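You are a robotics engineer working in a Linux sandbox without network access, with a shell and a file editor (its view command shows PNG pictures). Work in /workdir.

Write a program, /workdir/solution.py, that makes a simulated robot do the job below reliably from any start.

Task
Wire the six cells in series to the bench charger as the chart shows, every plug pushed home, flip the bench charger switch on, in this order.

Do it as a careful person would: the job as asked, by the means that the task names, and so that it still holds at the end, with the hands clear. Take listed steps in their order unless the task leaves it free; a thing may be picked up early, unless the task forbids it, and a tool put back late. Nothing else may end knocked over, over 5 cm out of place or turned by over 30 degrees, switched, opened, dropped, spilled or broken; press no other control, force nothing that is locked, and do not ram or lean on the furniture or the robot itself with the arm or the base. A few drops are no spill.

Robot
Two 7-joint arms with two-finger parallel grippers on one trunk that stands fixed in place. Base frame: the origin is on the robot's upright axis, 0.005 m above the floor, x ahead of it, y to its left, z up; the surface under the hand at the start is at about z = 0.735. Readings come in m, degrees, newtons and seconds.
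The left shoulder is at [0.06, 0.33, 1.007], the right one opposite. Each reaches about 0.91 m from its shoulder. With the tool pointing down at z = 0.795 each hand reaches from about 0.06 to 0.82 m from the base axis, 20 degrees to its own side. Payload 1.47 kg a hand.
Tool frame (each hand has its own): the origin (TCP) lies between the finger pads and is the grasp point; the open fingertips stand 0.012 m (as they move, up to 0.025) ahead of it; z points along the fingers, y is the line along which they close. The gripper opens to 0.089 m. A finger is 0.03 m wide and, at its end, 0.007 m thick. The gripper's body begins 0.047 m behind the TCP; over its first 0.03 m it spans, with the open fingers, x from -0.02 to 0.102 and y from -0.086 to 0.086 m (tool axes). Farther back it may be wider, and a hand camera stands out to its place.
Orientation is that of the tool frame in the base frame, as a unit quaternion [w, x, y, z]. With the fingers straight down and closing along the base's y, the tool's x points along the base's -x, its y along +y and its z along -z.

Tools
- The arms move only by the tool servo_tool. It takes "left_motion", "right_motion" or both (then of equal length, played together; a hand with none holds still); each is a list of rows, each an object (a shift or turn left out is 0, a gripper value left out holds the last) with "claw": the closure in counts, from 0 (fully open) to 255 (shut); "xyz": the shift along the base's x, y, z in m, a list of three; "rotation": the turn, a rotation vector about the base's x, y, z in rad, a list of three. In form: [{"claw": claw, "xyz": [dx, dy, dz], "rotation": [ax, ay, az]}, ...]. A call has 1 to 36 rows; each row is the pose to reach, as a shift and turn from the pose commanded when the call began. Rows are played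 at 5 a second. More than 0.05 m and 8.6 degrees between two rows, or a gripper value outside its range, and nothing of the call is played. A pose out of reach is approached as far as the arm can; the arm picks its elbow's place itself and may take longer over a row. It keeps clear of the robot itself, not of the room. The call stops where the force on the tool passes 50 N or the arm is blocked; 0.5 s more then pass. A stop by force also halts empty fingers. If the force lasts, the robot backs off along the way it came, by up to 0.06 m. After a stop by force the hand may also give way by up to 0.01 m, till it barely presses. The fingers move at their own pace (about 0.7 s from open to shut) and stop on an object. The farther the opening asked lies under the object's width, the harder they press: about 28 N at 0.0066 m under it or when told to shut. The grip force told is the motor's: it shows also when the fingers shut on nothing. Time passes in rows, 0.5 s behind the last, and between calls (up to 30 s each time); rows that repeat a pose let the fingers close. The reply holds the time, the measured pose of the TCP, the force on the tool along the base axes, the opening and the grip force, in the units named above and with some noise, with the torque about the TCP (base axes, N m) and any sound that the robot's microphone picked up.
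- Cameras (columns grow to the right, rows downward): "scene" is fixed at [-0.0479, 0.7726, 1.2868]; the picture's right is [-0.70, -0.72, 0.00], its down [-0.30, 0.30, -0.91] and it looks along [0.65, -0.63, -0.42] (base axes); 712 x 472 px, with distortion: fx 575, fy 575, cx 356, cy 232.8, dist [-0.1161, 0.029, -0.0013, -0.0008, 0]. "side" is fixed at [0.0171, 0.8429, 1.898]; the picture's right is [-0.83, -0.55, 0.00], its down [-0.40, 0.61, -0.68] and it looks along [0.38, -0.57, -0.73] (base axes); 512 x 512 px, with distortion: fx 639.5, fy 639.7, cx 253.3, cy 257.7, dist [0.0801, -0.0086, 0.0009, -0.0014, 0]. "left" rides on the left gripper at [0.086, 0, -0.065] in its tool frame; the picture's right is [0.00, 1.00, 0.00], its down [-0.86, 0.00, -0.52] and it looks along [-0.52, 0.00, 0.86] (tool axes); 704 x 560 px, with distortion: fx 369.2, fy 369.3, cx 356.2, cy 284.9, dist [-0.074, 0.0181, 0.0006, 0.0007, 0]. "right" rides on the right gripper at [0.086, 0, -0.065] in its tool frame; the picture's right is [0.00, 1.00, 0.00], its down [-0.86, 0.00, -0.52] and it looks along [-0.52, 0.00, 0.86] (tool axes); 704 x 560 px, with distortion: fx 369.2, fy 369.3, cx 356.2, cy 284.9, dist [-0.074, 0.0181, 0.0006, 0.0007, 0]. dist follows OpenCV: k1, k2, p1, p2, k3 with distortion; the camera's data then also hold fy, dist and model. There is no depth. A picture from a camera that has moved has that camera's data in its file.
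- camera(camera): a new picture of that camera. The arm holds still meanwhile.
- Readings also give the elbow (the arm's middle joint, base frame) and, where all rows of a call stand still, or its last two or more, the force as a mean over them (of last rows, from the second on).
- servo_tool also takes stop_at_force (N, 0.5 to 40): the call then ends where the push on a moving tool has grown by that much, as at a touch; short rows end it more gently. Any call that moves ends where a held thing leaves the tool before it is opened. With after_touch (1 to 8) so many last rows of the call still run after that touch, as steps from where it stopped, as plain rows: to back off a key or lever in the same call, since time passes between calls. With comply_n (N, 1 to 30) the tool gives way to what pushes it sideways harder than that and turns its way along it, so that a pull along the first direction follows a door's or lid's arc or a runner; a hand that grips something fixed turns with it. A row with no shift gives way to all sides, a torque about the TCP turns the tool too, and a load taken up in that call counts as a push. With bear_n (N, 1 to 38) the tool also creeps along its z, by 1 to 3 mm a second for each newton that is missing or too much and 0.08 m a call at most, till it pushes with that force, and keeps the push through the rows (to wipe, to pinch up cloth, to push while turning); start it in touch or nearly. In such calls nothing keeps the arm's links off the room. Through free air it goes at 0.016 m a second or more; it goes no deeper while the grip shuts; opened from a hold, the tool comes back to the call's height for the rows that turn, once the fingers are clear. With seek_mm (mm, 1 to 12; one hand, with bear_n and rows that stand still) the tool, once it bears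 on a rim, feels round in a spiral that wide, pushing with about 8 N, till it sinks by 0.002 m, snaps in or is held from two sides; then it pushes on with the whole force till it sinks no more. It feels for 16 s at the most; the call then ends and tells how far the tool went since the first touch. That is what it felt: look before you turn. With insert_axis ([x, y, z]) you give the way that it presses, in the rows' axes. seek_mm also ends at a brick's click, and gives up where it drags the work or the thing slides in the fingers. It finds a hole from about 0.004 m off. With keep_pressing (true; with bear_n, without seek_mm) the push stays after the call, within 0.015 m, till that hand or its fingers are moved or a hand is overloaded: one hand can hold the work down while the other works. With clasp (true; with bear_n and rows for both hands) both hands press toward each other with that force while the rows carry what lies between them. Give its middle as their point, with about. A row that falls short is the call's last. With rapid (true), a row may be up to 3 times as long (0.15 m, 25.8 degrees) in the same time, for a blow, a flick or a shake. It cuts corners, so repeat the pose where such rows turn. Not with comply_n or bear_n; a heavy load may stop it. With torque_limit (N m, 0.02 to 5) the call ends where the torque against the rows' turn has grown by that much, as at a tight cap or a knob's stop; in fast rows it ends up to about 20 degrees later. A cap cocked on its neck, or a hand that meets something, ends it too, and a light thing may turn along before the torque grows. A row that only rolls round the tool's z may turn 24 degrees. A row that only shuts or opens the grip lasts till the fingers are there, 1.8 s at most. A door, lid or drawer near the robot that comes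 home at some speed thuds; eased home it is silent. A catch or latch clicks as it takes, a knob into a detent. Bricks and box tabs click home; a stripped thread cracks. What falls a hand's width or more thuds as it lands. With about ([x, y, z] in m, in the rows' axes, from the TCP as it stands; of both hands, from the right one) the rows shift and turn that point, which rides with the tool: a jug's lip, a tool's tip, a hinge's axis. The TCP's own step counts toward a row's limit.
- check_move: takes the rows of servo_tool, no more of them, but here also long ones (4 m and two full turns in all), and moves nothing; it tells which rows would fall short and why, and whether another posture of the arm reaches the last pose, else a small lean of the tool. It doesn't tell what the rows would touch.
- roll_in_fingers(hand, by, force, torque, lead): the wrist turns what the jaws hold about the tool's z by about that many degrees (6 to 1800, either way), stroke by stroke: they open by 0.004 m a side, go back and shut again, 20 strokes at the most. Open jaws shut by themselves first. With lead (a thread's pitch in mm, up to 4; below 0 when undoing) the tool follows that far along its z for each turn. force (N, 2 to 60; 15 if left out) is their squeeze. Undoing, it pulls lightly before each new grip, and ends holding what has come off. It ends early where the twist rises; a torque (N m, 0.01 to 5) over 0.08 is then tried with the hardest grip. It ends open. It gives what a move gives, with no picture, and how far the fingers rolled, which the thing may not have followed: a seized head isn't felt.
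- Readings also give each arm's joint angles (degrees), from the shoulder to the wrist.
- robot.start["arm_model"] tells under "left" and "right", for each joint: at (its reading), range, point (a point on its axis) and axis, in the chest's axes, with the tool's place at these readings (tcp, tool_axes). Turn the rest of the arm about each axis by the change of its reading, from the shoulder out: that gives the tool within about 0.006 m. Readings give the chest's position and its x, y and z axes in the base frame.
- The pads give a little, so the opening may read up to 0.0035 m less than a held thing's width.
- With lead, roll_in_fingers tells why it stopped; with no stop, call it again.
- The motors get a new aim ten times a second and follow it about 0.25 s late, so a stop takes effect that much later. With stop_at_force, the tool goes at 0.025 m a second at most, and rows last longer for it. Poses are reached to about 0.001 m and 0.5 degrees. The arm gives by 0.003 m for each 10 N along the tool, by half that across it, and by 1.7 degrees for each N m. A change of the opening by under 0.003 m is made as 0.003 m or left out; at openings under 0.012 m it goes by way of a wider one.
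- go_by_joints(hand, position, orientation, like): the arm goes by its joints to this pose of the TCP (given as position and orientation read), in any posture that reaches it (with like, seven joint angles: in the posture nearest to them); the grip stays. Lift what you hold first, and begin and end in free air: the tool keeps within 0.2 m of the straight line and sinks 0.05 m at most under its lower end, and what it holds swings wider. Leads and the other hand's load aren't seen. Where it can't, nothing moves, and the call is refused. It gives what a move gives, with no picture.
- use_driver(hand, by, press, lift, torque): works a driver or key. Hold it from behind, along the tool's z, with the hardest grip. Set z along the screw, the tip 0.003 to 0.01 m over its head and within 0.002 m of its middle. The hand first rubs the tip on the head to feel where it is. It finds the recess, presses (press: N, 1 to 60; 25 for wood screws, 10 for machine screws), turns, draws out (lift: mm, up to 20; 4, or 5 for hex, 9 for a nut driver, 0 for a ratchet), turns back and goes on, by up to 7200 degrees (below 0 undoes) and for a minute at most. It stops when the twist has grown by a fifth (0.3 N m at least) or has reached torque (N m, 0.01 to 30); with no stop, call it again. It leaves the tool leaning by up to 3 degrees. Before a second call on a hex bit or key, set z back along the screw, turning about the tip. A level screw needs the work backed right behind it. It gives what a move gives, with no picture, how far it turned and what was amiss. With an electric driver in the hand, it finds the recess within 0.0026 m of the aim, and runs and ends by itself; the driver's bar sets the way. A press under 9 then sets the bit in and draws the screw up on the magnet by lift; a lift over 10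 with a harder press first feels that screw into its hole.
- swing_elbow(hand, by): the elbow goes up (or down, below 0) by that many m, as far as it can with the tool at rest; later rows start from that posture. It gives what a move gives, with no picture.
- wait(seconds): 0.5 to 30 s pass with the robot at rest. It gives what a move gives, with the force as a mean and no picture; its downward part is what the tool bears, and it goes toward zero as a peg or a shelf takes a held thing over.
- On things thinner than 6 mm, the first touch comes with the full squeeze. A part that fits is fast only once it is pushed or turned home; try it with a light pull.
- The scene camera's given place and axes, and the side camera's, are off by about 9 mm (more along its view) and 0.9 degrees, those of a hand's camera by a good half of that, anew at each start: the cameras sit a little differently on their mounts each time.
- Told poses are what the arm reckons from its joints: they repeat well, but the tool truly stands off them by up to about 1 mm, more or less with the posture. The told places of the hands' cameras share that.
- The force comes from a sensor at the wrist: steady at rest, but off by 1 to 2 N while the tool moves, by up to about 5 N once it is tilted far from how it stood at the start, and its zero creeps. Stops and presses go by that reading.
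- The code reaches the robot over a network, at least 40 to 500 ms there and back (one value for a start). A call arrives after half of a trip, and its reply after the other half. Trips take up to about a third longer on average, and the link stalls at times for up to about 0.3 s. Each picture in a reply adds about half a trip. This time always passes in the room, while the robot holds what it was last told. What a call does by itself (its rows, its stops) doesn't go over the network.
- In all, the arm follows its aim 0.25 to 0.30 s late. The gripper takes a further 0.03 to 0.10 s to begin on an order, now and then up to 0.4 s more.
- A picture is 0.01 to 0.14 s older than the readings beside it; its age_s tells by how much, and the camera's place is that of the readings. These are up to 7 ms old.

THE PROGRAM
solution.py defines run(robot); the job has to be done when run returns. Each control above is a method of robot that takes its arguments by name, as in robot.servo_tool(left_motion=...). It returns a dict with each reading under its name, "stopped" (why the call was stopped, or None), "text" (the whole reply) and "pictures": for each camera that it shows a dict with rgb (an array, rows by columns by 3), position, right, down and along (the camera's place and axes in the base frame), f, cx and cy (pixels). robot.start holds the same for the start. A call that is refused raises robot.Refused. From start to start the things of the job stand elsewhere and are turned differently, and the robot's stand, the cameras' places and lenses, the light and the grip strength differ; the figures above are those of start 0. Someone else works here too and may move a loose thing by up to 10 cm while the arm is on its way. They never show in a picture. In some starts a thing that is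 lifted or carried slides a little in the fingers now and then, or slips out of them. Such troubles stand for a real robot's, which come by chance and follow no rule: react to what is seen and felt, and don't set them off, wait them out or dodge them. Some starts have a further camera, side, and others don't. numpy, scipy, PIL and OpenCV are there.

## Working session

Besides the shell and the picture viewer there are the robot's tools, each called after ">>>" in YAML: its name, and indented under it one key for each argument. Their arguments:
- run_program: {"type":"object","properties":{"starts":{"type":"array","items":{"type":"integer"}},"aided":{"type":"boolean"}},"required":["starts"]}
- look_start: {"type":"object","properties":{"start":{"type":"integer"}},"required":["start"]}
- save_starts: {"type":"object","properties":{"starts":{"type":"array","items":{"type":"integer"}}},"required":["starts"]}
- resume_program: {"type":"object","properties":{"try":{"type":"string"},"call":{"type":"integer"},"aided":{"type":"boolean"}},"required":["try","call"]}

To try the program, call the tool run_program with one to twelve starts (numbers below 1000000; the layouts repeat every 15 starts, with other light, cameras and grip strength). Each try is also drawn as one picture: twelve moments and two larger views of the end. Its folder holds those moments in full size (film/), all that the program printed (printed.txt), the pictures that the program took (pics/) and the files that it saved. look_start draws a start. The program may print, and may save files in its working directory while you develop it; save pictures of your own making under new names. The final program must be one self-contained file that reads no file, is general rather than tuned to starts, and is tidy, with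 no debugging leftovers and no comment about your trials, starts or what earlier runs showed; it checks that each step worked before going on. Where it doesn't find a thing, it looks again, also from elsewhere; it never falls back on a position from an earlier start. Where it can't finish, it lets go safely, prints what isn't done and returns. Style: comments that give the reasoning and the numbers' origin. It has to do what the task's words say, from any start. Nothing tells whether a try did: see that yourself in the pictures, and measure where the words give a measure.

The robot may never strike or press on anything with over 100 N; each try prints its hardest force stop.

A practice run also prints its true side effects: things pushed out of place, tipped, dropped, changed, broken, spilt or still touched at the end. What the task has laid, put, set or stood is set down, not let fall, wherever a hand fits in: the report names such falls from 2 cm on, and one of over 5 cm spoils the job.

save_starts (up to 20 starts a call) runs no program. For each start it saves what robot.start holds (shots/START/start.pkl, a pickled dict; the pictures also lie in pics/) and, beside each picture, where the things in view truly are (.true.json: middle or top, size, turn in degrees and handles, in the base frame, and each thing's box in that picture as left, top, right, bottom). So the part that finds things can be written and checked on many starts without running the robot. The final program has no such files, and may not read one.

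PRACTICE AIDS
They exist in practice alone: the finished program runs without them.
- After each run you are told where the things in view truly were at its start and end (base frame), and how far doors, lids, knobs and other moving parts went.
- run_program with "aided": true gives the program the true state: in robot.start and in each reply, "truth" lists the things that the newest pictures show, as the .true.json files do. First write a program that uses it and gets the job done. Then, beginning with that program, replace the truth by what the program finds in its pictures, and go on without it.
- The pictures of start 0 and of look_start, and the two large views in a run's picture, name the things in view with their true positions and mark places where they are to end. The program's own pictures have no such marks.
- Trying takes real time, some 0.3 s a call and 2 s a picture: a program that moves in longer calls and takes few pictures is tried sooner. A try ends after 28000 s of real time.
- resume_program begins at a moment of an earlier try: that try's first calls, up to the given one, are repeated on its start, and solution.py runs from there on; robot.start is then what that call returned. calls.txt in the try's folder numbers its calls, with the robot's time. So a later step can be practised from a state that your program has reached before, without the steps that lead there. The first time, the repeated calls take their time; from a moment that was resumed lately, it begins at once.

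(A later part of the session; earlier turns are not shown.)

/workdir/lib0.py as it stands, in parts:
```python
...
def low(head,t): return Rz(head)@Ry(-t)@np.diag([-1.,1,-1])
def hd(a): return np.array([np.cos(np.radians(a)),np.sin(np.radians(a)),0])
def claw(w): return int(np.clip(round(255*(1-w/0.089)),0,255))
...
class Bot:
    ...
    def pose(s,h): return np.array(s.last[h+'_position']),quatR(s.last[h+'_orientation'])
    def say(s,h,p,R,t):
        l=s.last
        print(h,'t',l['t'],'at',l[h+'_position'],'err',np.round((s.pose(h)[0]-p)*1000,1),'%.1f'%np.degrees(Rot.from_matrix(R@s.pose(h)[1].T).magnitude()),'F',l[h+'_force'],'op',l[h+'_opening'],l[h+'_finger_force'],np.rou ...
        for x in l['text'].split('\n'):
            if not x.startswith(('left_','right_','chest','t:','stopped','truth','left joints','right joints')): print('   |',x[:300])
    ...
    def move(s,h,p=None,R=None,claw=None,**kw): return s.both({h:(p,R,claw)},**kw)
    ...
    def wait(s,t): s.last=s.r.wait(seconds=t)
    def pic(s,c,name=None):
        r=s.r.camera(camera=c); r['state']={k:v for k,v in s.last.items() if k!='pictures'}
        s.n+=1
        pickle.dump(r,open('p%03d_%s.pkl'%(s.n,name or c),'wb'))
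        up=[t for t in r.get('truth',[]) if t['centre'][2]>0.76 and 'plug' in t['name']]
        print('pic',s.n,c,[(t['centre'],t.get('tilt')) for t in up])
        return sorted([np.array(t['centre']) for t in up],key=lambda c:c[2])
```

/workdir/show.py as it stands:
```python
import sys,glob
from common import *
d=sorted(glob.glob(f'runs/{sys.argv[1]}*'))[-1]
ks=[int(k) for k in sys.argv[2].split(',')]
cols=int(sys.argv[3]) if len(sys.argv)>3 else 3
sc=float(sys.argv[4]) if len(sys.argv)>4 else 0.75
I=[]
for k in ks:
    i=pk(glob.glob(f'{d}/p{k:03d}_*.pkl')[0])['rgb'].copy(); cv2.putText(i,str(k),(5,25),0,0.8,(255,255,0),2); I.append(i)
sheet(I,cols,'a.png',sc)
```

>>> run_program:
  starts: [0]
  aided: true

```text
start 0: the program ran to its end; ended at 64 s after 42 calls; force stops 0; side effects: st link1 a is still touched; st link1 b is still touched; picture: runs/005_start0/film.png
truly, at the start (base frame, m): blue lead middle [0.474, 0.168, 0.738]; blue plug middle [0.409, 0.222, 0.741], turned -115.0 degrees; blue plug middle [0.391, 0.184, 0.741], turned -115.0 degrees; blue lead middle [0.584, 0.35, 0.738]; blue plug middle [0.517, 0.402, 0.741], turned -113.0 degrees; blue plug middle [0.501, 0.363, 0.741], turned -113.0 degrees; blue lead middle [0.672, 0.424, 0.738]; blue plug middle [0.612, 0.484, 0.741], turned -120.0 degrees; blue plug middle [0.591, 0.447, 0.741], turned -120.0 degrees; blue lead middle [0.816, 0.338, 0.738]; blue plug middle [0.732, 0.326, 0.741], turned -67.0 degrees; blue plug middle [0.748, 0.288, 0.741], turned -67.0 degrees; blue lead middle [0.833, 0.4, 0.738]; blue plug middle [0.763, 0.444, 0.741], turned -109.0 degrees; blue plug middle [0.748, 0.405, 0.741], turned -105.0 degrees; red lead middle [0.566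, -0.226, 0.737]
truly, at the end (base frame, m): blue lead middle [0.673, 0.088, 0.962]; blue plug middle [0.67, 0.031, 0.875], turned 71.0 degrees; blue plug middle [0.684, 0.151, 0.898], turned 84.0 degrees; blue lead middle [0.584, 0.35, 0.738]; blue plug middle [0.517, 0.402, 0.741], turned -113.0 degrees; blue plug middle [0.501, 0.363, 0.741], turned -113.0 degrees; blue lead middle [0.672, 0.424, 0.738]; blue plug middle [0.612, 0.484, 0.741], turned -120.0 degrees; blue plug middle [0.591, 0.447, 0.741], turned -120.0 degrees; blue lead middle [0.816, 0.338, 0.738]; blue plug middle [0.732, 0.326, 0.741], turned -67.0 degrees; blue plug middle [0.748, 0.288, 0.741], turned -67.0 degrees; blue lead middle [0.833, 0.4, 0.738]; blue plug middle [0.763, 0.444, 0.741], turned -109.0 degrees; blue plug middle [0.748, 0.405, 0.741], turned -105.0 degrees; red lead middle [0.566, -0.226, 0.737]
, 4), ([0.583, 0.168, 0.936], 90)]
left t 35.9 at [0.587, 0.1577, 0.9557] err [ 0.1 -0.1 -1.1] 0.0 F [0.1, 0.1, 0.4] op 0.0397 0.1 [ 19.  16.  -1.  98.   0.  65. -52.] None 4.5s
left t 38.4 at [0.5467, 0.2881, 1.0161] err [-0.4 -0.  -0. ] 0.3 F [0.1, 0.0, 0.1] op 0.0397 0.0 [ 14.   2.  -9. 106.   0.  71. -15.] None 5.3s
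pic 9 scene [([0.508, 0.008, 0.936], 4), ([0.516, 0.049, 0.803], 8)]
right t 41.9 at [0.4207, -0.0001, 1.0998] err [ 0.7 -0.1 -0.2] 0.2 F [0.1, 0.2, -0.4] op 0.012 27.7 [  13.    3.   30.   92.   -1.   85. -152.] None 5.0s
J [ 19. -13.  -2. 143.  57.  34.  88.] left t 45.1 at [0.477, 0.1307, 0.9499] err [-0.7  0.1 -0.1] 0.3 F [-0.1, 0.4, 0.8] op 0.0397 0.1 [ 17. -13.   1. 144.  58.  34.  88.] None 5.0s
pic 10 left [([0.416, -0.002, 1.077], 36), ([0.44, 0.04, 0.923], 9)]
pic 11 scene [([0.416, -0.002, 1.077], 36), ([0.44, 0.04, 0.923], 9)]
left t 50.6 at [0.4239, 0.0766, 0.9438] err [ 0.8  0.4 -0.3] 0.2 F [0.3, 0.5, 0.6] op 0.0397 0.1 [ 23. -18.   8. 150.  63.  27.  93.] None 2.9s
left t 52.0 at [0.4348, 0.0481, 0.9439] err [-1.  -0.9 -0.2] 0.3 F [0.5, 0.6, 0.8] op 0.0397 0.0 [ 24. -13.  10. 146.  64.  24.  95.] None 2.5s
pic 12 left [([0.416, -0.002, 1.077], 36), ([0.44, 0.04, 0.923], 9)]
left t 54.0 at [0.435, 0.0485, 0.9441] err [0.2 0.4 0.2] 0.0 F [0.4, 0.4, 0.9] op 0.0115 27.8 [ 24. -13.  10. 146.  64.  24.  95.] None 2.4s
pic 13 left [([0.416, -0.002, 1.077], 36), ([0.438, 0.039, 0.923], 8)]
pic 14 right [([0.416, -0.002, 1.077], 36), ([0.438, 0.039, 0.923], 8)]
left t 57.3 at [0.5511, 0.0803, 0.9505] err [1.1 0.3 0.5] 0.3 F [0.4, 0.6, 0.3] op 0.012 28.2 [ 18.   2.   5. 129.  57.  27.  96.] None 5.7s
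right t 57.3 at [0.4795, -0.019, 0.9504] err [-0.5  1.   0.4] 0.1 F [1.1, -0.1, -0.5] op 0.012 27.8 [  3.  -4.  37. 135. -55.  24. -98.] None 5.7s
pic 15 left [([0.491, -0.02, 0.929], 3), ([0.555, 0.072, 0.929], 8)]
pic 16 right [([0.491, -0.02, 0.93], 3), ([0.555, 0.072, 0.929], 8)]
pic 17 scene [([0.491, -0.02, 0.93], 3), ([0.555, 0.071, 0.929], 8)]
left t 61.9 at [0.6791, 0.1595, 0.9196] err [-0.9 -0.5 -0.4] 0.2 F [0.0, 0.4, 0.5] op 0.012 27.6 [  9.  23.  -0. 105.  55.  38.  88.] None 8.4s
right t 61.9 at [0.6597, 0.0313, 0.8955] err [-0.3 -0.7  0.5] 0.3 F [1.2, -0.3, -0.4] op 0.012 27.4 [  6.  37.  34.  96. -75.  35. -98.] None 8.4s
pic 18 left [([0.67, 0.031, 0.875], 3), ([0.684, 0.151, 0.898], 8)]
pic 19 right [([0.67, 0.031, 0.875], 3), ([0.684, 0.151, 0.898], 8)]
pic 20 scene [([0.67, 0.031, 0.875], 3), ([0.684, 0.151, 0.898], 8)]
```

```bash
cd /workdir; head -24 runs/005_start0/printed.txt | tail -18 | cut -c1-200; python3 show.py 005 1,4,7,9,10,13,15,16,17,18,19,20 4 0.68
```

```text
right t 14.4 at [0.4407, 0.0003, 0.9799] err [ 0.7  0.3 -0.1] 0.4 F [0.9, -0.2, -0.2] op 0.0403 0.2 [  14.  -11.   32.  137.  -45.   28. -102.] None 6.4s
pic 1 right [([0.507, 0.009, 0.935], 8), ([0.455, 0.07, 1.148], 90)]
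pic 2 left [([0.507, 0.009, 0.935], 8), ([0.455, 0.07, 1.148], 90)]
right t 20.8 at [0.4672, 0.0059, 0.9559] err [ 0.   0.4 -0.2] 0.5 F [1.4, 0.2, -0.5] op 0.0403 0.1 [ 11.  -3.  33. 133. -55.  28. -96.] None 2.1s
pic 3 right [([0.507, 0.009, 0.935], 8), ([0.455, 0.07, 1.148], 90)]
right t 23.4 at [0.4961, 0.0087, 0.9561] err [-1.   0.6 -0. ] 0.3 F [1.2, 0.1, -0.6] op 0.0403 0.1 [ 10.   2.  32. 128. -58.  28. -96.] None 3.2s
pic 4 right [([0.507, 0.009, 0.935], 8), ([0.455, 0.07, 1.148], 90)]
pic 5 scene [([0.507, 0.009, 0.935], 8), ([0.455, 0.07, 1.148], 90)]
right t 27.0 at [0.4971, 0.0076, 0.9563] err [ 1.  -1.1  0.2] 0.1 F [1.4, 0.0, -0.4] op 0.012 27.9 [ 10.   2.  32. 128. -58.  28. -96.] None 3.9s
pic 6 right [([0.508, 0.008, 0.936], 4), ([0.455, 0.07, 1.148], 90)]
left t 30.4 at [0.5675, 0.1582, 1.0561] err [ 0.4  0.1 -0. ] 0.3 F [0.0, 0.0, 0.2] op 0.012 28.2 [ 20.  12.  -1.  88.   0.  81. -51.] None 6.4s
left t 32.7 at [0.5869, 0.1578, 0.9568] err [-0.2 -0.3  0.7] 0.3 F [-0.2, -0.1, 0.4] op 0.012 28.1 [ 19.  16.  -1.  98.   0.  66. -52.] None 5.2s
pic 7 left [([0.508, 0.008, 0.936], 4), ([0.583, 0.168, 0.936], 90)]
pic 8 scene [([0.508, 0.008, 0.936], 4), ([0.583, 0.168, 0.936], 90)]
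left t 35.9 at [0.587, 0.1577, 0.9557] err [ 0.1 -0.1 -1.1] 0.0 F [0.1, 0.1, 0.4] op 0.0397 0.1 [ 19.  16.  -1.  98.   0.  65. -52.] None 4.5s
left t 38.4 at [0.5467, 0.2881, 1.0161] err [-0.4 -0.  -0. ] 0.3 F [0.1, 0.0, 0.1] op 0.0397 0.0 [ 14.   2.  -9. 106.   0.  71. -15.] None 5.3s
pic 9 scene [([0.508, 0.008, 0.936], 4), ([0.516, 0.049, 0.803], 8)]
right t 41.9 at [0.4207, -0.0001, 1.0998] err [ 0.7 -0.1 -0.2] 0.2 F [0.1, 0.2, -0.4] op 0.012 27.7 [  13.    3.   30.   92.   -1.   85. -152.] None 5.0s
```

View /workdir/v/a.png

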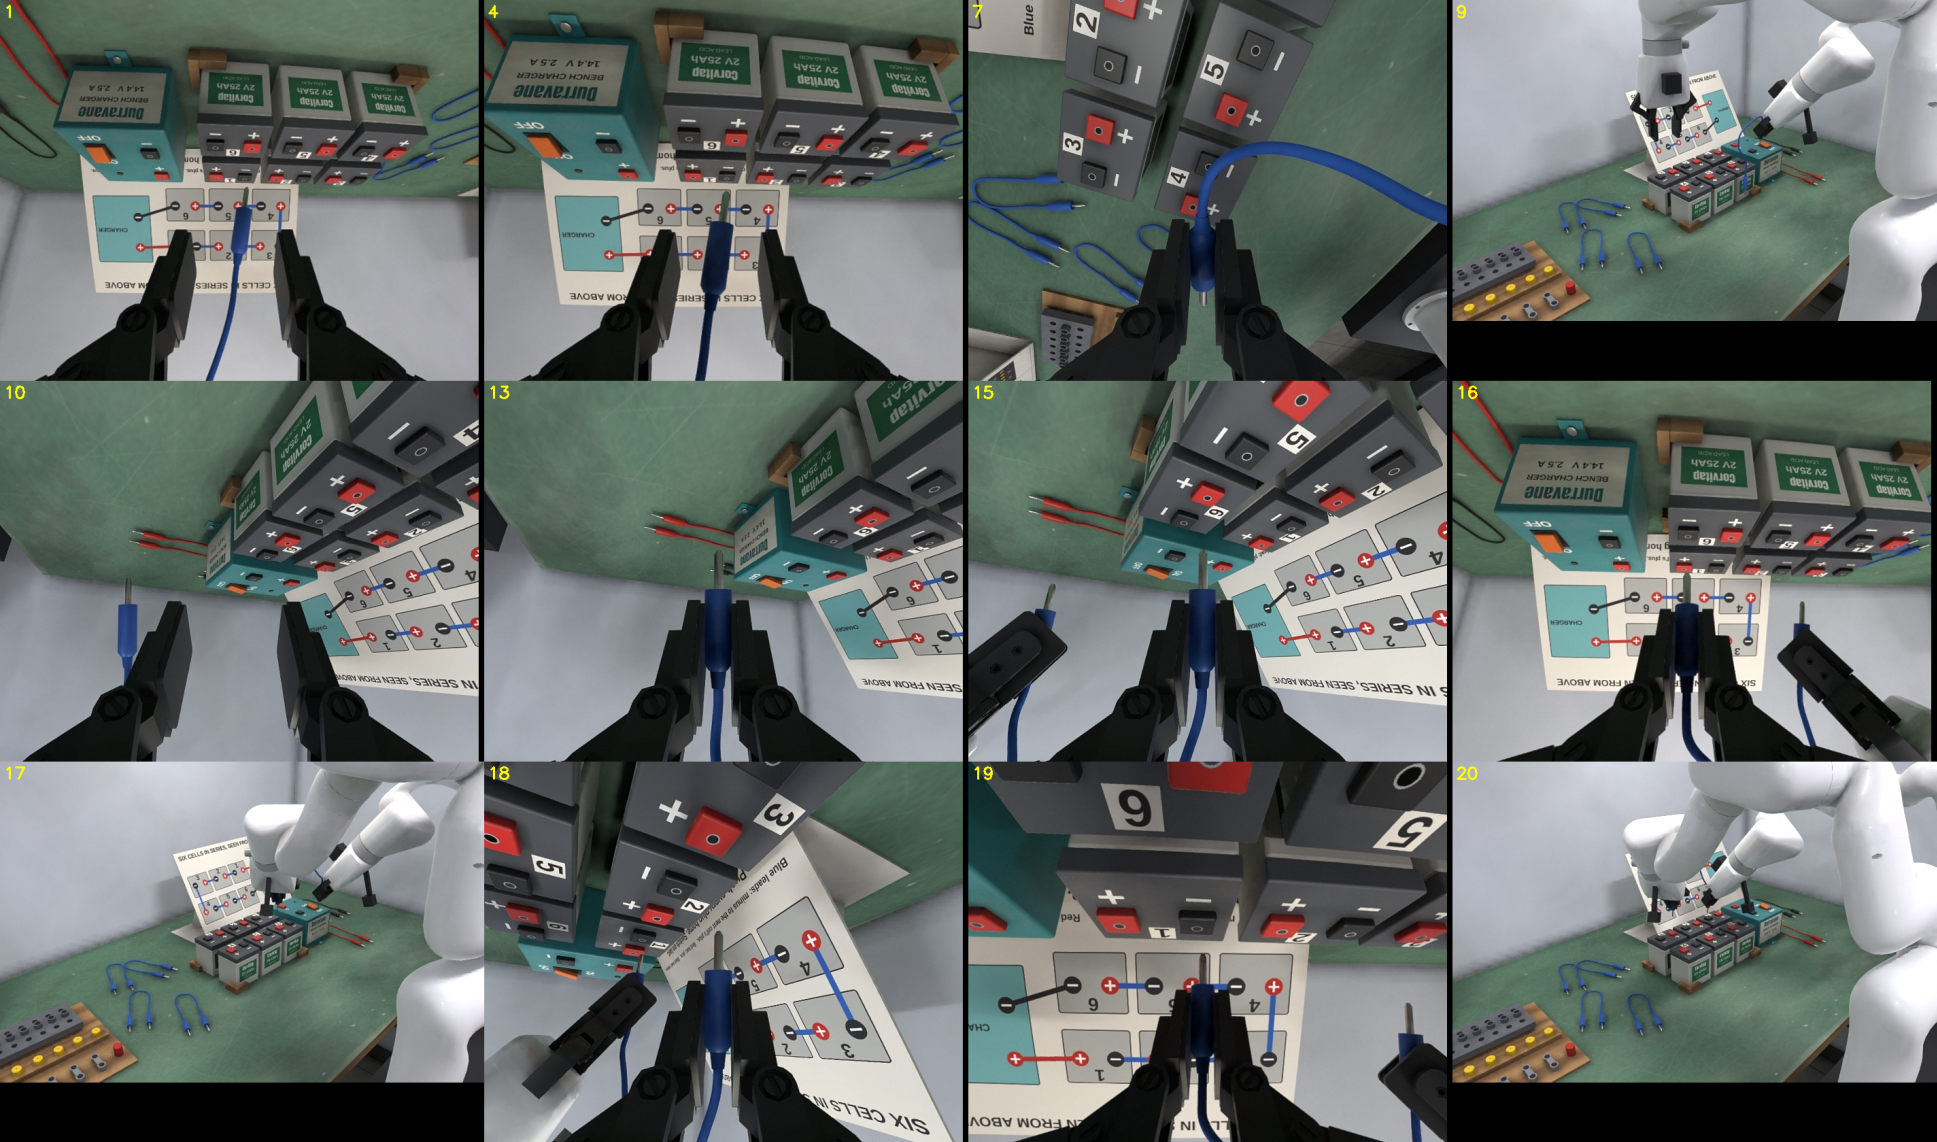

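```bash
cd /workdir; cat > e4.py <<'E'
def run(robot):
    b=Bot(robot); Z=np.array([0,0,1.]); F=np.array([0.013,0,0.031])
    print(list(robot.start))
    b.wait(0.5)
    R=low(5,40)
    p=np.array([0.6595,0.0325,0.8955])
    b.move('right',p-0.012*Z,R)
    b.move('right',p-0.05*Z,R,step=0.002,stop_at_force=3)
    b.pic('right');b.pic('left')
    b.move('right',hold=4,bear_n=20,seek_mm=5,insert_axis=[0,0,-1])
    print(b.last['text'])
    b.pic('right');b.pic('left')
    for i in range(6):
        p,_=b.pose('right')
        b.move('right',p-0.002*Z)
        if b.last['right_force'][2]>36: break
    b.pic('right')
    for i in range(8):
        p,_=b.pose('right')
        b.move('right',p+0.002*Z)
        if b.last['right_force'][2]<4: break
    b.move('right',claw=claw(0.02))
    b.pic('right')
    p,_=b.pose('right')
    b.move('right',p-0.04*R[:,2],R)
    b.pic('right')
    b.move('right',p+[-0.08,-0.08,0.08],R)
    R=Rot.from_rotvec(np.radians(8)*hd(30)).as_matrix()@low(-60,40)
    b.move('left',[0.66,0.095,0.90],R)
    c=b.pic('left');b.pic('right')
    R=Rot.from_rotvec(np.radians(-8)*hd(30)).as_matrix()@low(-60,40)
    b.move('left',[0.66,0.095,0.90],R)
    c=b.pic('left');b.pic('right')
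E
cat lib0.py e4.py > solution.py
```

```text
(no output)
```

>>> resume_program:
  try: "005_start0"
  call: 42
  aided: true

```text
start 0: the program ran to its end; ended at 101 s after 30 calls; force stops 0; side effects: st link1 b is still touched; picture: runs/006_start0/film.png
truly, at the start (base frame, m): blue lead middle [0.474, 0.168, 0.738]; blue plug middle [0.409, 0.222, 0.741], turned -115.0 degrees; blue plug middle [0.391, 0.184, 0.741], turned -115.0 degrees; blue lead middle [0.584, 0.35, 0.738]; blue plug middle [0.517, 0.402, 0.741], turned -113.0 degrees; blue plug middle [0.501, 0.363, 0.741], turned -113.0 degrees; blue lead middle [0.672, 0.424, 0.738]; blue plug middle [0.612, 0.484, 0.741], turned -120.0 degrees; blue plug middle [0.591, 0.447, 0.741], turned -120.0 degrees; blue lead middle [0.816, 0.338, 0.738]; blue plug middle [0.732, 0.326, 0.741], turned -67.0 degrees; blue plug middle [0.748, 0.288, 0.741], turned -67.0 degrees; blue lead middle [0.833, 0.4, 0.738]; blue plug middle [0.763, 0.444, 0.741], turned -109.0 degrees; blue plug middle [0.748, 0.405, 0.741], turned -105.0 degrees; red lead middle [0.566, -0.226, 0.737]
truly, at the end (base frame, m): blue lead middle [0.663, 0.049, 0.943]; blue plug middle [0.672, 0.028, 0.847], turned 72.0 degrees; blue plug middle [0.667, 0.084, 0.88], turned 84.0 degrees; blue lead middle [0.584, 0.35, 0.738]; blue plug middle [0.517, 0.402, 0.741], turned -113.0 degrees; blue plug middle [0.501, 0.363, 0.741], turned -113.0 degrees; blue lead middle [0.672, 0.424, 0.738]; blue plug middle [0.612, 0.484, 0.741], turned -120.0 degrees; blue plug middle [0.591, 0.447, 0.741], turned -120.0 degrees; blue lead middle [0.816, 0.338, 0.738]; blue plug middle [0.732, 0.326, 0.741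], turned -67.0 degrees; blue plug middle [0.748, 0.288, 0.741], turned -67.0 degrees; blue lead middle [0.833, 0.4, 0.738]; blue plug middle [0.763, 0.444, 0.741], turned -109.0 degrees; blue plug middle [0.748, 0.405, 0.741], turned -105.0 degrees; red lead middle [0.566, -0.226, 0.737]
0274, 0.8689] err [-0.1  0.   1.9] 0.1 F [-0.3, -2.0, 5.4] op 0.012 27.7 [  8.  38.  31.  97. -81.  32. -92.] None 2.6s
right t 80.7 at [0.66, 0.0275, 0.8689] err [0.  0.1 2. ] 0.2 F [-1.6, -2.9, 7.9] op 0.012 28.1 [  8.  38.  31.  97. -81.  32. -92.] None 2.4s
right t 81.8 at [0.66, 0.0275, 0.8689] err [0. 0. 2.] 0.2 F [-2.5, -3.8, 10.4] op 0.012 27.8 [  8.  38.  30.  97. -81.  32. -92.] None 2.1s
right t 83.0 at [0.6598, 0.0276, 0.8683] err [-0.2  0.1  1.4] 0.2 F [-3.0, -4.1, 12.1] op 0.012 28.0 [  8.  38.  30.  97. -82.  32. -92.] None 3.0s
right t 84.2 at [0.66, 0.0275, 0.8673] err [ 0.2 -0.1  1. ] 0.0 F [-3.8, -4.3, 13.2] op 0.012 27.8 [  8.  38.  30.  97. -82.  32. -91.] None 3.1s
pic 5 right [([0.671, 0.028, 0.847], 1), ([0.683, 0.151, 0.899], 8)]
right t 85.9 at [0.6601, 0.0275, 0.8673] err [ 0.1  0.  -2. ] 0.0 F [-3.2, -3.8, 11.6] op 0.012 27.4 [  8.  38.  30.  97. -82.  32. -91.] None 1.8s
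right t 87.1 at [0.6602, 0.0276, 0.8673] err [ 0.1  0.1 -2. ] 0.2 F [-2.1, -2.9, 9.1] op 0.012 27.9 [  8.  38.  30.  97. -82.  32. -92.] None 2.3s
right t 88.3 at [0.6602, 0.0274, 0.8673] err [ 0.  -0.2 -2. ] 0.3 F [0.7, -0.8, 5.9] op 0.012 27.3 [  8.  38.  30.  97. -82.  32. -91.] None 3.1s
right t 89.4 at [0.6603, 0.0275, 0.8673] err [ 0.1  0.1 -2. ] 0.3 F [0.5, -1.0, 3.7] op 0.012 27.5 [  8.  38.  30.  97. -81.  32. -92.] None 2.3s
right t 91.2 at [0.6604, 0.0275, 0.8672] err [ 0.1  0.  -0.1] 0.1 F [1.3, 0.0, -0.3] op 0.0195 0.0 [  8.  38.  30.  97. -81.  32. -92.] None 3.7s
pic 6 right [([0.672, 0.028, 0.847], 1), ([0.684, 0.151, 0.898], 8)]
right t 93.1 at [0.6341, 0.0251, 0.8952] err [-0.7 -0.2 -2.6] 0.4 F [1.1, -0.4, -0.2] op 0.0195 0.0 [  6.  32.  33. 102. -75.  33. -95.] None 2.6s
pic 7 right [([0.672, 0.028, 0.847], 1), ([0.684, 0.151, 0.898], 8)]
right t 95.5 at [0.5803, -0.053, 0.9467] err [-0.1 -0.5 -0.5] 0.2 F [0.9, -0.4, -0.6] op 0.0195 0.1 [  -7.   10.   37.  123.  -64.   23. -102.] None 4.5s
left t 97.1 at [0.6596, 0.0948, 0.9001] err [-0.4 -0.2  0.1] 0.2 F [0.5, 0.0, 0.4] op 0.012 28.0 [ 19.  24.  -2. 104.  42.  34. 105.] None 4.9s
pic 8 left [([0.672, 0.028, 0.847], 1), ([0.662, 0.089, 0.878], 16)]
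pic 9 right [([0.672, 0.028, 0.847], 1), ([0.662, 0.089, 0.878], 16)]
left t 99.8 at [0.661, 0.0946, 0.9002] err [ 1.  -0.4  0.2] 0.3 F [0.4, 0.6, 0.5] op 0.012 28.3 [  8.  24.   9. 109.  72.  30.  75.] None 4.3s
pic 10 left [([0.672, 0.028, 0.847], 1), ([0.667, 0.084, 0.88], 0)]
pic 11 right [([0.672, 0.028, 0.847], 1), ([0.667, 0.084, 0.88], 0)]
```

```bash
cd /workdir; head -40 runs/006_start0/printed.txt | grep -v "^left_\|^chest" | cut -c1-420; python3 show.py 006 1,3,5,7,9,10 3 0.75
```

```text
['stopped', 'text', 't', 'left_position', 'left_orientation', 'left_force', 'left_torque', 'left_opening', 'left_finger_force', 'left_joint angles', 'left_elbow', 'right_position', 'right_orientation', 'right_force', 'right_torque', 'right_opening', 'right_finger_force', 'right_joint angles', 'right_elbow', 'chest position', 'chest axes', 'taken', 'truth', 'pictures', 'arm_model']
right t 66.1 at [0.6596, 0.0332, 0.8833] err [ 0.1  0.7 -0.2] 0.3 F [1.0, 0.0, -0.6] op 0.012 28.2 [  7.  38.  33.  96. -77.  34. -97.] None 3.1s
right t 67.8 at [0.6598, 0.0328, 0.8806] err [ 0.3  0.3 35.1] 0.3 F [1.2, 0.1, 0.0] op 0.012 28.3 [  7.  38.  33.  96. -77.  34. -96.] stopped in row 4 (right hand): the force on the tool changed by as much as was asked; the commanded pose now lies on the row's line, as far along as the tool got 4.5s
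pic 1 right [([0.67, 0.033, 0.86], 3), ([0.684, 0.151, 0.898], 8)]
pic 2 left [([0.67, 0.033, 0.86], 3), ([0.684, 0.151, 0.898], 8)]
right t 76.3 at [0.6601, 0.0274, 0.869] err [  0.3  -5.4 -11.6] 1.1 F [3.3, 0.7, -0.8] op 0.012 27.8 [  7.  38.  31.  97. -81.  32. -92.] stopped in row 5 (right hand): it sank and bears again, or is held from two sides; the commanded pose is now the measured one 24.4s
   | the right tool went since the first touch: [0.0001, -0.0056, -0.0117]
t: 76.3
right_position: [0.6601, 0.0274, 0.869]
right_orientation: [0.35, -0.041, 0.936, 0.02]
right_force: [3.3, 0.7, -0.8]
right_mean force: [-0.01, -0.79, 7.39]
right_torque: [0.01, 0.18, 0.05]
right_opening: 0.012
right_finger_force: 27.8
right_joint angles: [7.4, 38.0, 30.8, 97.1, -80.6, 31.8, -92.5]
right_elbow: [0.2709, -0.275, 1.21]
right joints allow a turn about the tool's z of: [270.0, -80.0]
the right tool went since the first touch: [0.0001, -0.0056, -0.0117]
stopped in row 5 (right hand): it sank and bears again, or is held from two sides; the commanded pose is now the measured one
pic 3 right [([0.671, 0.027, 0.848], 2), ([0.684, 0.151, 0.898], 8)]
pic 4 left [([0.671, 0.027, 0.848], 2), ([0.684, 0.151, 0.898], 8)]
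right t 78.4 at [0.6601, 0.0274, 0.869] err [0. 0. 2.] 0.0 F [0.8, -1.0, 2.9] op 0.012 28.0 [  8.  38.  31.  97. -81.  32. -92.] None 2.5s
right t 79.6 at [0.66, 0.0274, 0.8689] err [-0.1  0.   1.9] 0.1 F [-0.3, -2.0, 5.4] op 0.012 27.7 [  8.  38.  31.  97. -81.  32. -92.] None 2.6s
right t 80.7 at [0.66, 0.0275, 0.8689] err [0.  0.1 2. ] 0.2 F [-1.6, -2.9, 7.9] op 0.012 28.1 [  8.  38.  31.  97. -81.  32. -92.] None 2.4s
right t 81.8 at [0.66, 0.0275, 0.8689] err [0. 0. 2.] 0.2 F [-2.5, -3.8, 10.4] op 0.012 27.8 [  8.  38.  30.  97. -81.  32. -92.] None 2.1s
right t 83.0 at [0.6598, 0.0276, 0.8683] err [-0.2  0.1  1.4] 0.2 F [-3.0, -4.1, 12.1] op 0.012 28.0 [  8.  38.  30.  97. -82.  32. -92.] None 3.0s
right t 84.2 at [0.66, 0.0275, 0.8673] err [ 0.2 -0.1  1. ] 0.0 F [-3.8, -4.3, 13.2] op 0.012 27.8 [  8.  38.  30.  97. -82.  32. -91.] None 3.1s
pic 5 right [([0.671, 0.028, 0.847], 1), ([0.683, 0.151, 0.899], 8)]
```

View /workdir/v/a.png

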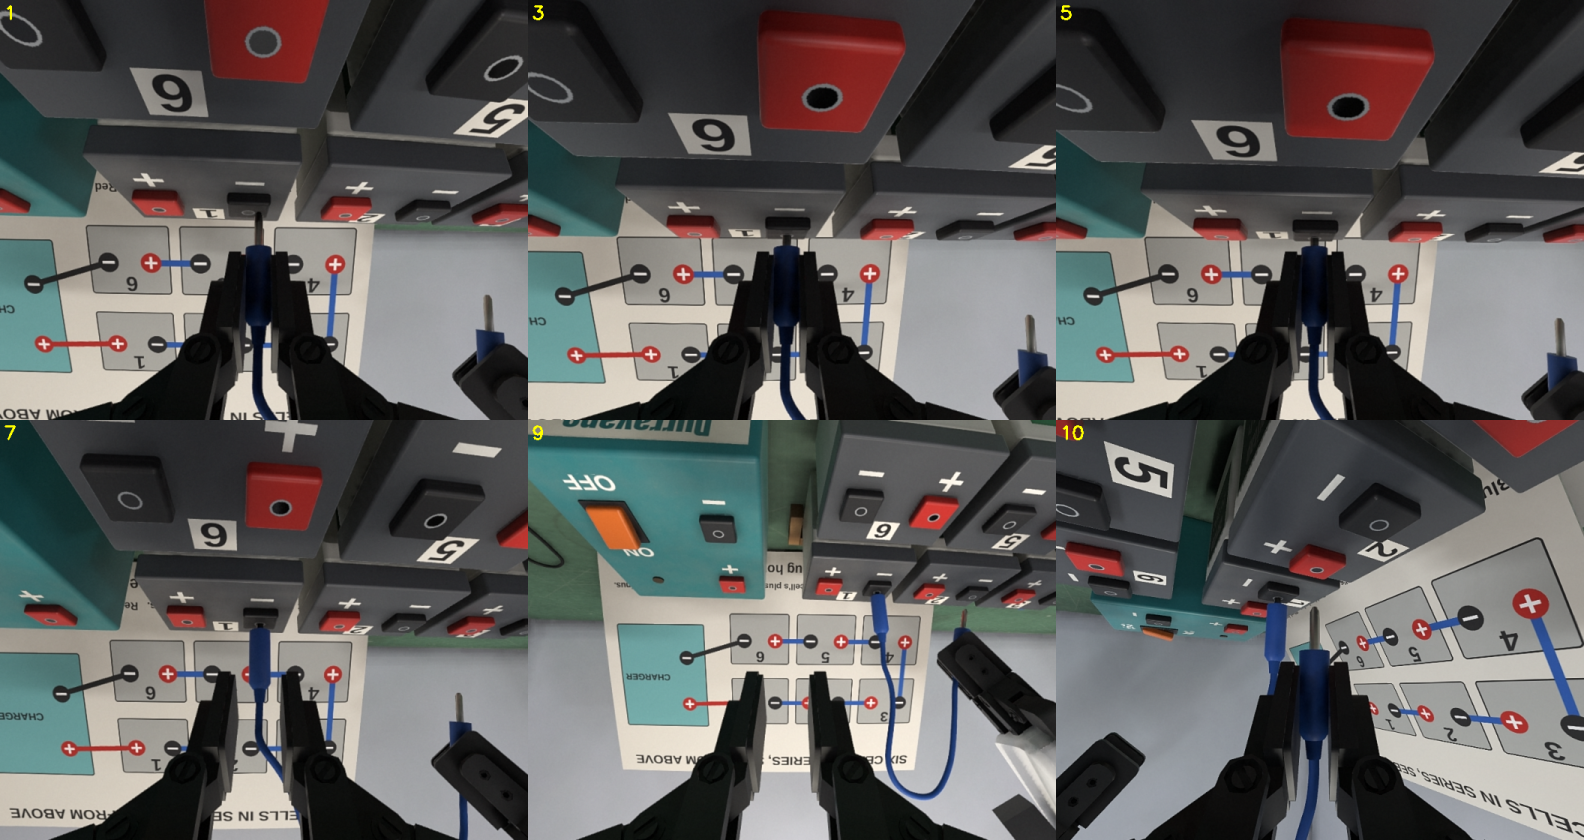

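```bash
cd /workdir; sed -n '40,54p' runs/006_start0/calls.txt | tr '\n' ';'; wc -l runs/006_start0/calls.txt; cat > e5.py <<'E'
def run(robot):
    b=Bot(robot); Z=np.array([0,0,1.]); F=np.array([0.013,0,0.031])
    b.wait(0.5)
    R=low(5,40)
    p=np.array([0.660,0.0275,0.8955])
    b.move('right',p-0.012*Z,R)
    def rel(h,d,n=1,**kw):
        t=time.time();p,R=b.pose(h)
        b.last=robot.servo_tool(**{h+'_motion':[{'xyz':list(np.array(d)*(i+1)/n)} for i in range(n)]},**kw); b.say(h,p,R,t)
    for i in range(16):
        rel('right',[0,0,-0.004])
        if b.last['right_force'][2]>36: break
    b.pic('right')
    for i in range(8):
        rel('right',[0,0,0.006])
        if b.last['right_force'][2]<4: break
    b.pic('right')
    print('PULL')
    for i in range(10):
        rel('right',[0,0,0.004])
        if b.last['right_position'][2]>0.872: break
    b.pic('right')
    print('BEAR')
    rel('right',[0,0,0.0],n=20,bear_n=36,insert_axis=[0,0,-1])
    print(b.last['text'])
    b.pic('right')
    b.move('right',claw=claw(0.02))
    b.pic('right')
    p,_=b.pose('right')
    b.move('right',p-0.04*R[:,2],R)
    b.pic('right')
    b.move('right',p+[-0.08,-0.08,0.08],R)
    R=Rot.from_rotvec(np.radians(-8)*hd(30)).as_matrix()@low(-60,40)
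    b.move('left',[0.6655,0.0865,0.886],R)
    c=b.pic('left')
    rel('left',[0,0,0.0],n=2,bear_n=36,insert_axis=[0,0,-1],seek_mm=4)
    c=b.pic('left')
    rel('left',[0,0,-0.04],n=10,stop_at_force=36)
    c=b.pic('left')
    b.wait(0.5); print(b.last['left_force'])
    b.move('left',claw=claw(0.02))
    p,_=b.pose('left')
    b.move('left',p-0.04*R[:,2],R)
    b.pic('left')
    b.move('left',p+[-0.08,0.1,0.1],R)
    b.wait(5)
    b.pic('right');b.pic('scene')
E
cat lib0.py e5.py > solution.py
```

```text
40 62.2 s camera;41 62.8 s camera;42 63.3 s camera;43 64.9 s wait;44 66.1 s servo_tool;45 67.8 s servo_tool;46 68.2 s camera;47 68.8 s camera;48 76.3 s servo_tool;49 76.6 s camera;50 77.1 s camera;51 78.4 s servo_tool;52 79.6 s servo_tool;53 80.7 s servo_tool;54 81.8 s servo_tool;72 runs/006_start0/calls.txt
```

>>> resume_program:
  try: "005_start0"
  call: 42
  aided: true

```text
start 0: the program ran to its end; ended at 136 s after 51 calls; force stops 0; side effects: none; picture: runs/007_start0/film.png
truly, at the start (base frame, m): blue lead middle [0.474, 0.168, 0.738]; blue plug middle [0.409, 0.222, 0.741], turned -115.0 degrees; blue plug middle [0.391, 0.184, 0.741], turned -115.0 degrees; blue lead middle [0.584, 0.35, 0.738]; blue plug middle [0.517, 0.402, 0.741], turned -113.0 degrees; blue plug middle [0.501, 0.363, 0.741], turned -113.0 degrees; blue lead middle [0.672, 0.424, 0.738]; blue plug middle [0.612, 0.484, 0.741], turned -120.0 degrees; blue plug middle [0.591, 0.447, 0.741], turned -120.0 degrees; blue lead middle [0.816, 0.338, 0.738]; blue plug middle [0.732, 0.326, 0.741], turned -67.0 degrees; blue plug middle [0.748, 0.288, 0.741], turned -67.0 degrees; blue lead middle [0.833, 0.4, 0.738]; blue plug middle [0.763,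 0.444, 0.741], turned -109.0 degrees; blue plug middle [0.748, 0.405, 0.741], turned -105.0 degrees; red lead middle [0.566, -0.226, 0.737]
truly, at the end (base frame, m): blue lead middle [0.668, 0.061, 0.923]; blue plug middle [0.672, 0.034, 0.842], turned 75.0 degrees; blue plug middle [0.673, 0.077, 0.842], turned 84.0 degrees; blue lead middle [0.584, 0.35, 0.738]; blue plug middle [0.517, 0.402, 0.741], turned -113.0 degrees; blue plug middle [0.501, 0.363, 0.741], turned -113.0 degrees; blue lead middle [0.672, 0.424, 0.738]; blue plug middle [0.612, 0.484, 0.741], turned -120.0 degrees; blue plug middle [0.591, 0.447, 0.741], turned -120.0 degrees; blue lead middle [0.816, 0.338, 0.738]; blue plug middle [0.732, 0.326, 0.741], turned -67.0 degrees; blue plug middle [0.748, 0.288, 0.741], turned -67.0 degrees; blue lead middle [0.833, 0.4, 0.738]; blue plug middle [0.763, 0.444, 0.741], turned -109.0 degrees; blue plug middle [0.748, 0.405, 0.741], turned -105.0 degrees; red lead middle [0.566, -0.226, 0.737]
ts allow a turn about the tool's z of: [360.0, -80.0]
chest position: [-0.0011, 0.0001, 1.0072]
chest axes: [[1.0, 0.0, 0.0011], [0.0, 1.0, 0.0002], [-0.0011, -0.0002, 1.0]]
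pic 4 right [([0.674, 0.033, 0.842], 0), ([0.683, 0.151, 0.899], 8)]
right t 104.7 at [0.6647, 0.034, 0.8605] err [0.8 0.8 0. ] 0.2 F [1.1, -0.3, -0.2] op 0.0195 0.1 [ 10.  40.  29.  95. -83.  32. -90.] None 4.8s
pic 5 right [([0.675, 0.034, 0.842], 0), ([0.684, 0.151, 0.898], 8)]
right t 106.7 at [0.6343, 0.0256, 0.8556] err [ -4.8  -6.2 -35.5] 1.9 F [1.0, -0.2, 0.0] op 0.0195 0.2 [  8.  36.  31. 101. -78.  32. -93.] None 2.5s
pic 6 right [([0.672, 0.033, 0.842], 1), ([0.684, 0.151, 0.898], 8)]
right t 108.9 at [0.5842, -0.0456, 0.9414] err [-0.5  0.4  0.9] 0.5 F [1.0, -0.6, -0.2] op 0.0195 0.1 [  -5.   12.   36.  121.  -64.   24. -102.] None 3.4s
left t 110.4 at [0.666, 0.0876, 0.8858] err [ 0.5  1.1 -0.2] 0.1 F [0.5, 0.7, 0.4] op 0.012 27.8 [  9.  26.   8. 108.  74.  29.  74.] None 2.9s
pic 7 left [([0.672, 0.033, 0.842], 1), ([0.672, 0.075, 0.866], 0)]
left t 117.3 at [0.6664, 0.0885, 0.8605] err [  0.4   0.9 -25.3] 3.1 F [-1.4, 0.5, 2.9] op 0.0115 27.8 [  6.  30.  10. 107.  80.  31.  65.] stopped in row 2 (left hand): it sank and bears again, or is held from two sides; the commanded pose is now the measured one 13.9s
   | the left tool went since the first touch: [0.0003, 0.0015, -0.0131]
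   | heard: snap
pic 8 left [([0.672, 0.034, 0.842], 1), ([0.672, 0.076, 0.842], 1)]
left t 120.3 at [0.6675, 0.0887, 0.8571] err [ 1.1  0.2 -3.4] 0.5 F [1.2, -0.7, 0.5] op 0.0115 27.8 [  6.  30.  11. 106.  80.  31.  64.] stopped in row 8 (left hand): the force on the tool changed by as much as was asked; the commanded pose now lies on the row's line, as far along as the tool got 6.0s
pic 9 left [([0.672, 0.034, 0.842], 1), ([0.673, 0.077, 0.842], 1)]
[0.6, 0.9, -6.0]
left t 124.9 at [0.6679, 0.0885, 0.8574] err [ 0.2 -0.1  0.1] 0.2 F [0.4, 0.8, 0.5] op 0.0195 0.1 [  6.  30.  10. 106.  79.  31.  65.] None 4.5s
left t 126.2 at [0.6515, 0.1142, 0.8855] err [-1.5 -0.   1.3] 0.1 F [0.3, 0.4, 0.5] op 0.0195 0.0 [  6.  23.   9. 112.  75.  31.  70.] None 1.7s
pic 10 left [([0.672, 0.034, 0.842], 1), ([0.673, 0.077, 0.842], 1)]
left t 128.7 at [0.588, 0.1886, 0.9579] err [0.1 0.1 0.5] 0.1 F [0.0, 0.4, 0.6] op 0.0195 0.0 [  1.   3.   4. 127.  68.  41.  74.] None 1.6s
pic 11 right [([0.672, 0.034, 0.842], 1), ([0.673, 0.077, 0.842], 1)]
pic 12 scene [([0.672, 0.034, 0.842], 1), ([0.673, 0.077, 0.842], 1)]
```

```bash
cd /workdir; head -64 runs/007_start0/printed.txt | grep -v "^left_\|^chest\|^right_[ejto]" | sed 's/op .*\] None//' | cut -c1-160; python3 show.py 007 1,2,4,6,11,12 3 0.7
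```

```text
right t 66.2 at [0.6599, 0.0282, 0.8837] err [-0.1  0.7  0.2] 0.3 F [1.0, -0.2, -0.6]  2.9s
right t 67.3 at [0.6601, 0.0278, 0.8793] err [ 0.2 -0.4 -4.4] 0.0 F [1.2, -0.3, -0.6]  2.5s
right t 68.5 at [0.6596, 0.0278, 0.8764] err [-0.5  0.  -2.9] 0.2 F [0.5, -0.5, 0.7]  2.2s
right t 69.6 at [0.6596, 0.0279, 0.8753] err [ 0.   0.1 -1.1] 0.3 F [-0.6, -1.4, 4.3]  2.9s
right t 70.7 at [0.6596, 0.0278, 0.873] err [ 0.  -0.1 -2.3] 0.0 F [-1.1, -1.8, 6.6]  3.3s
right t 71.9 at [0.66, 0.0278, 0.8713] err [ 0.4  0.  -1.7] 0.2 F [-2.4, -3.1, 8.8]  3.7s
right t 73.1 at [0.6604, 0.0279, 0.8689] err [ 0.4  0.1 -2.4] 0.2 F [-2.1, -3.2, 11.2]  3.1s
right t 74.3 at [0.6608, 0.0282, 0.8673] err [ 0.4  0.3 -1.6] 0.1 F [-4.5, -4.7, 14.8]  3.4s
right t 75.4 at [0.6607, 0.028, 0.8663] err [-0.1 -0.2 -1. ] 0.2 F [-5.1, -5.4, 18.6]  3.1s
right t 76.6 at [0.6611, 0.0281, 0.8622] err [ 0.4  0.1 -4.1] 0.2 F [-4.3, -5.3, 18.1]  2.6s
   | heard: snap
right t 77.8 at [0.6611, 0.0281, 0.8621] err [ 0.   0.  -0.1] 0.3 F [-7.0, -7.9, 23.9]  1.8s
right t 78.9 at [0.661, 0.0281, 0.862] err [-0.1  0.  -0.1] 0.2 F [-9.4, -9.7, 28.9]  2.0s
right t 80.1 at [0.6611, 0.0282, 0.8617] err [ 0.1  0.1 -0.3] 0.5 F [-12.3, -11.5, 33.5]  2.1s
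right t 81.2 at [0.6634, 0.0298, 0.8605] err [ 2.3  1.6 -1.2] 0.1 F [-7.7, -8.1, 34.4]  2.8s
right t 82.4 at [0.6637, 0.0301, 0.8605] err [0.3 0.3 0. ] 0.2 F [-8.2, -8.3, 38.6]  2.9s
pic 1 right [([0.674, 0.03, 0.842], 1), ([0.683, 0.151, 0.899], 8)]
right t 84.1 at [0.6639, 0.0305, 0.8605] err [0.2 0.4 0. ] 0.1 F [-4.2, -5.1, 31.6]  3.0s
right t 85.3 at [0.6639, 0.0304, 0.8605] err [ 0.  -0.1  0. ] 0.2 F [-0.5, -2.3, 23.8]  2.2s
right t 86.5 at [0.6641, 0.0304, 0.8606] err [0.2 0.  0.1] 0.2 F [2.9, 0.4, 15.9]  2.4s
right t 87.6 at [0.6637, 0.0301, 0.8606] err [-0.4 -0.3  0. ] 0.5 F [5.2, 2.4, 9.0]  2.5s
right t 88.7 at [0.6622, 0.0299, 0.8609] err [-1.5 -0.2  0.3] 0.7 F [4.9, 2.4, 2.8]  2.9s
pic 2 right [([0.672, 0.03, 0.842], 1), ([0.684, 0.151, 0.898], 8)]
PULL
right t 90.5 at [0.6608, 0.0295, 0.8607] err [-1.4 -0.4 -0.2] 0.4 F [2.7, 2.1, -0.4]  3.2s
right t 91.6 at [0.6593, 0.029, 0.8609] err [-1.5 -0.5  0.2] 0.4 F [0.1, 2.3, -6.9]  2.7s
right t 92.7 at [0.6606, 0.0259, 0.8634] err [ 1.3 -3.1  2.5] 0.6 F [1.1, -0.5, -13.5]  2.1s
right t 93.9 at [0.6603, 0.0277, 0.8673] err [-0.3  1.8  3.9] 0.5 F [1.0, -0.3, -15.2]  2.7s
right t 95.0 at [0.6595, 0.0275, 0.8706] err [-0.8 -0.2  3.3] 0.0 F [1.3, -0.3, -15.3]  2.2s
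right t 96.2 at [0.66, 0.0279, 0.8748] err [0.5 0.4 4.2] 0.0 F [1.3, -0.3, -15.3]  1.9s
pic 3 right [([0.67, 0.028, 0.855], 2), ([0.684, 0.151, 0.898], 8)]
BEAR
right t 101.6 at [0.6639, 0.0332, 0.8605] err [  3.9   5.3 -14.3] 2.7 F [-9.7, -6.2, 35.3]  10.7s
t: 101.6
right_position: [0.6639, 0.0332, 0.8605]
right_force: [-9.7, -6.2, 35.3]
right_mean force: [-6.61, -4.36, 21.52]
right_finger_force: 27.7
right joints allow a turn about the tool's z of: [360.0, -80.0]
pic 4 right [([0.674, 0.033, 0.842], 0), ([0.683, 0.151, 0.899], 8)]
right t 104.7 at [0.6647, 0.034, 0.8605] err [0.8 0.8 0. ] 0.2 F [1.1, -0.3, -0.2]  4.8s
pic 5 right [([0.675, 0.034, 0.842], 0), ([0.684, 0.151, 0.898], 8)]
right t 106.7 at [0.6343, 0.0256, 0.8556] err [ -4.8  -6.2 -35.5] 1.9 F [1.0, -0.2, 0.0]  2.5s
pic 6 right [([0.672, 0.033, 0.842], 1), ([0.684, 0.151, 0.898], 8)]
right t 108.9 at [0.5842, -0.0456, 0.9414] err [-0.5  0.4  0.9] 0.5 F [1.0, -0.6, -0.2]  3.4s
left t 110.4 at [0.666, 0.0876, 0.8858] err [ 0.5  1.1 -0.2] 0.1 F [0.5, 0.7, 0.4]  2.9s
pic 7 left [([0.672, 0.033, 0.842], 1), ([0.672, 0.075, 0.866], 0)]
left t 117.3 at [0.6664, 0.0885, 0.8605] err [  0.4   0.9 -25.3] 3.1 F [-1.4, 0.5, 2.9] op 0.0115 27.8 [  6.  30.  10. 107.  80.  31.  65.] stopped in row 2 (le
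```

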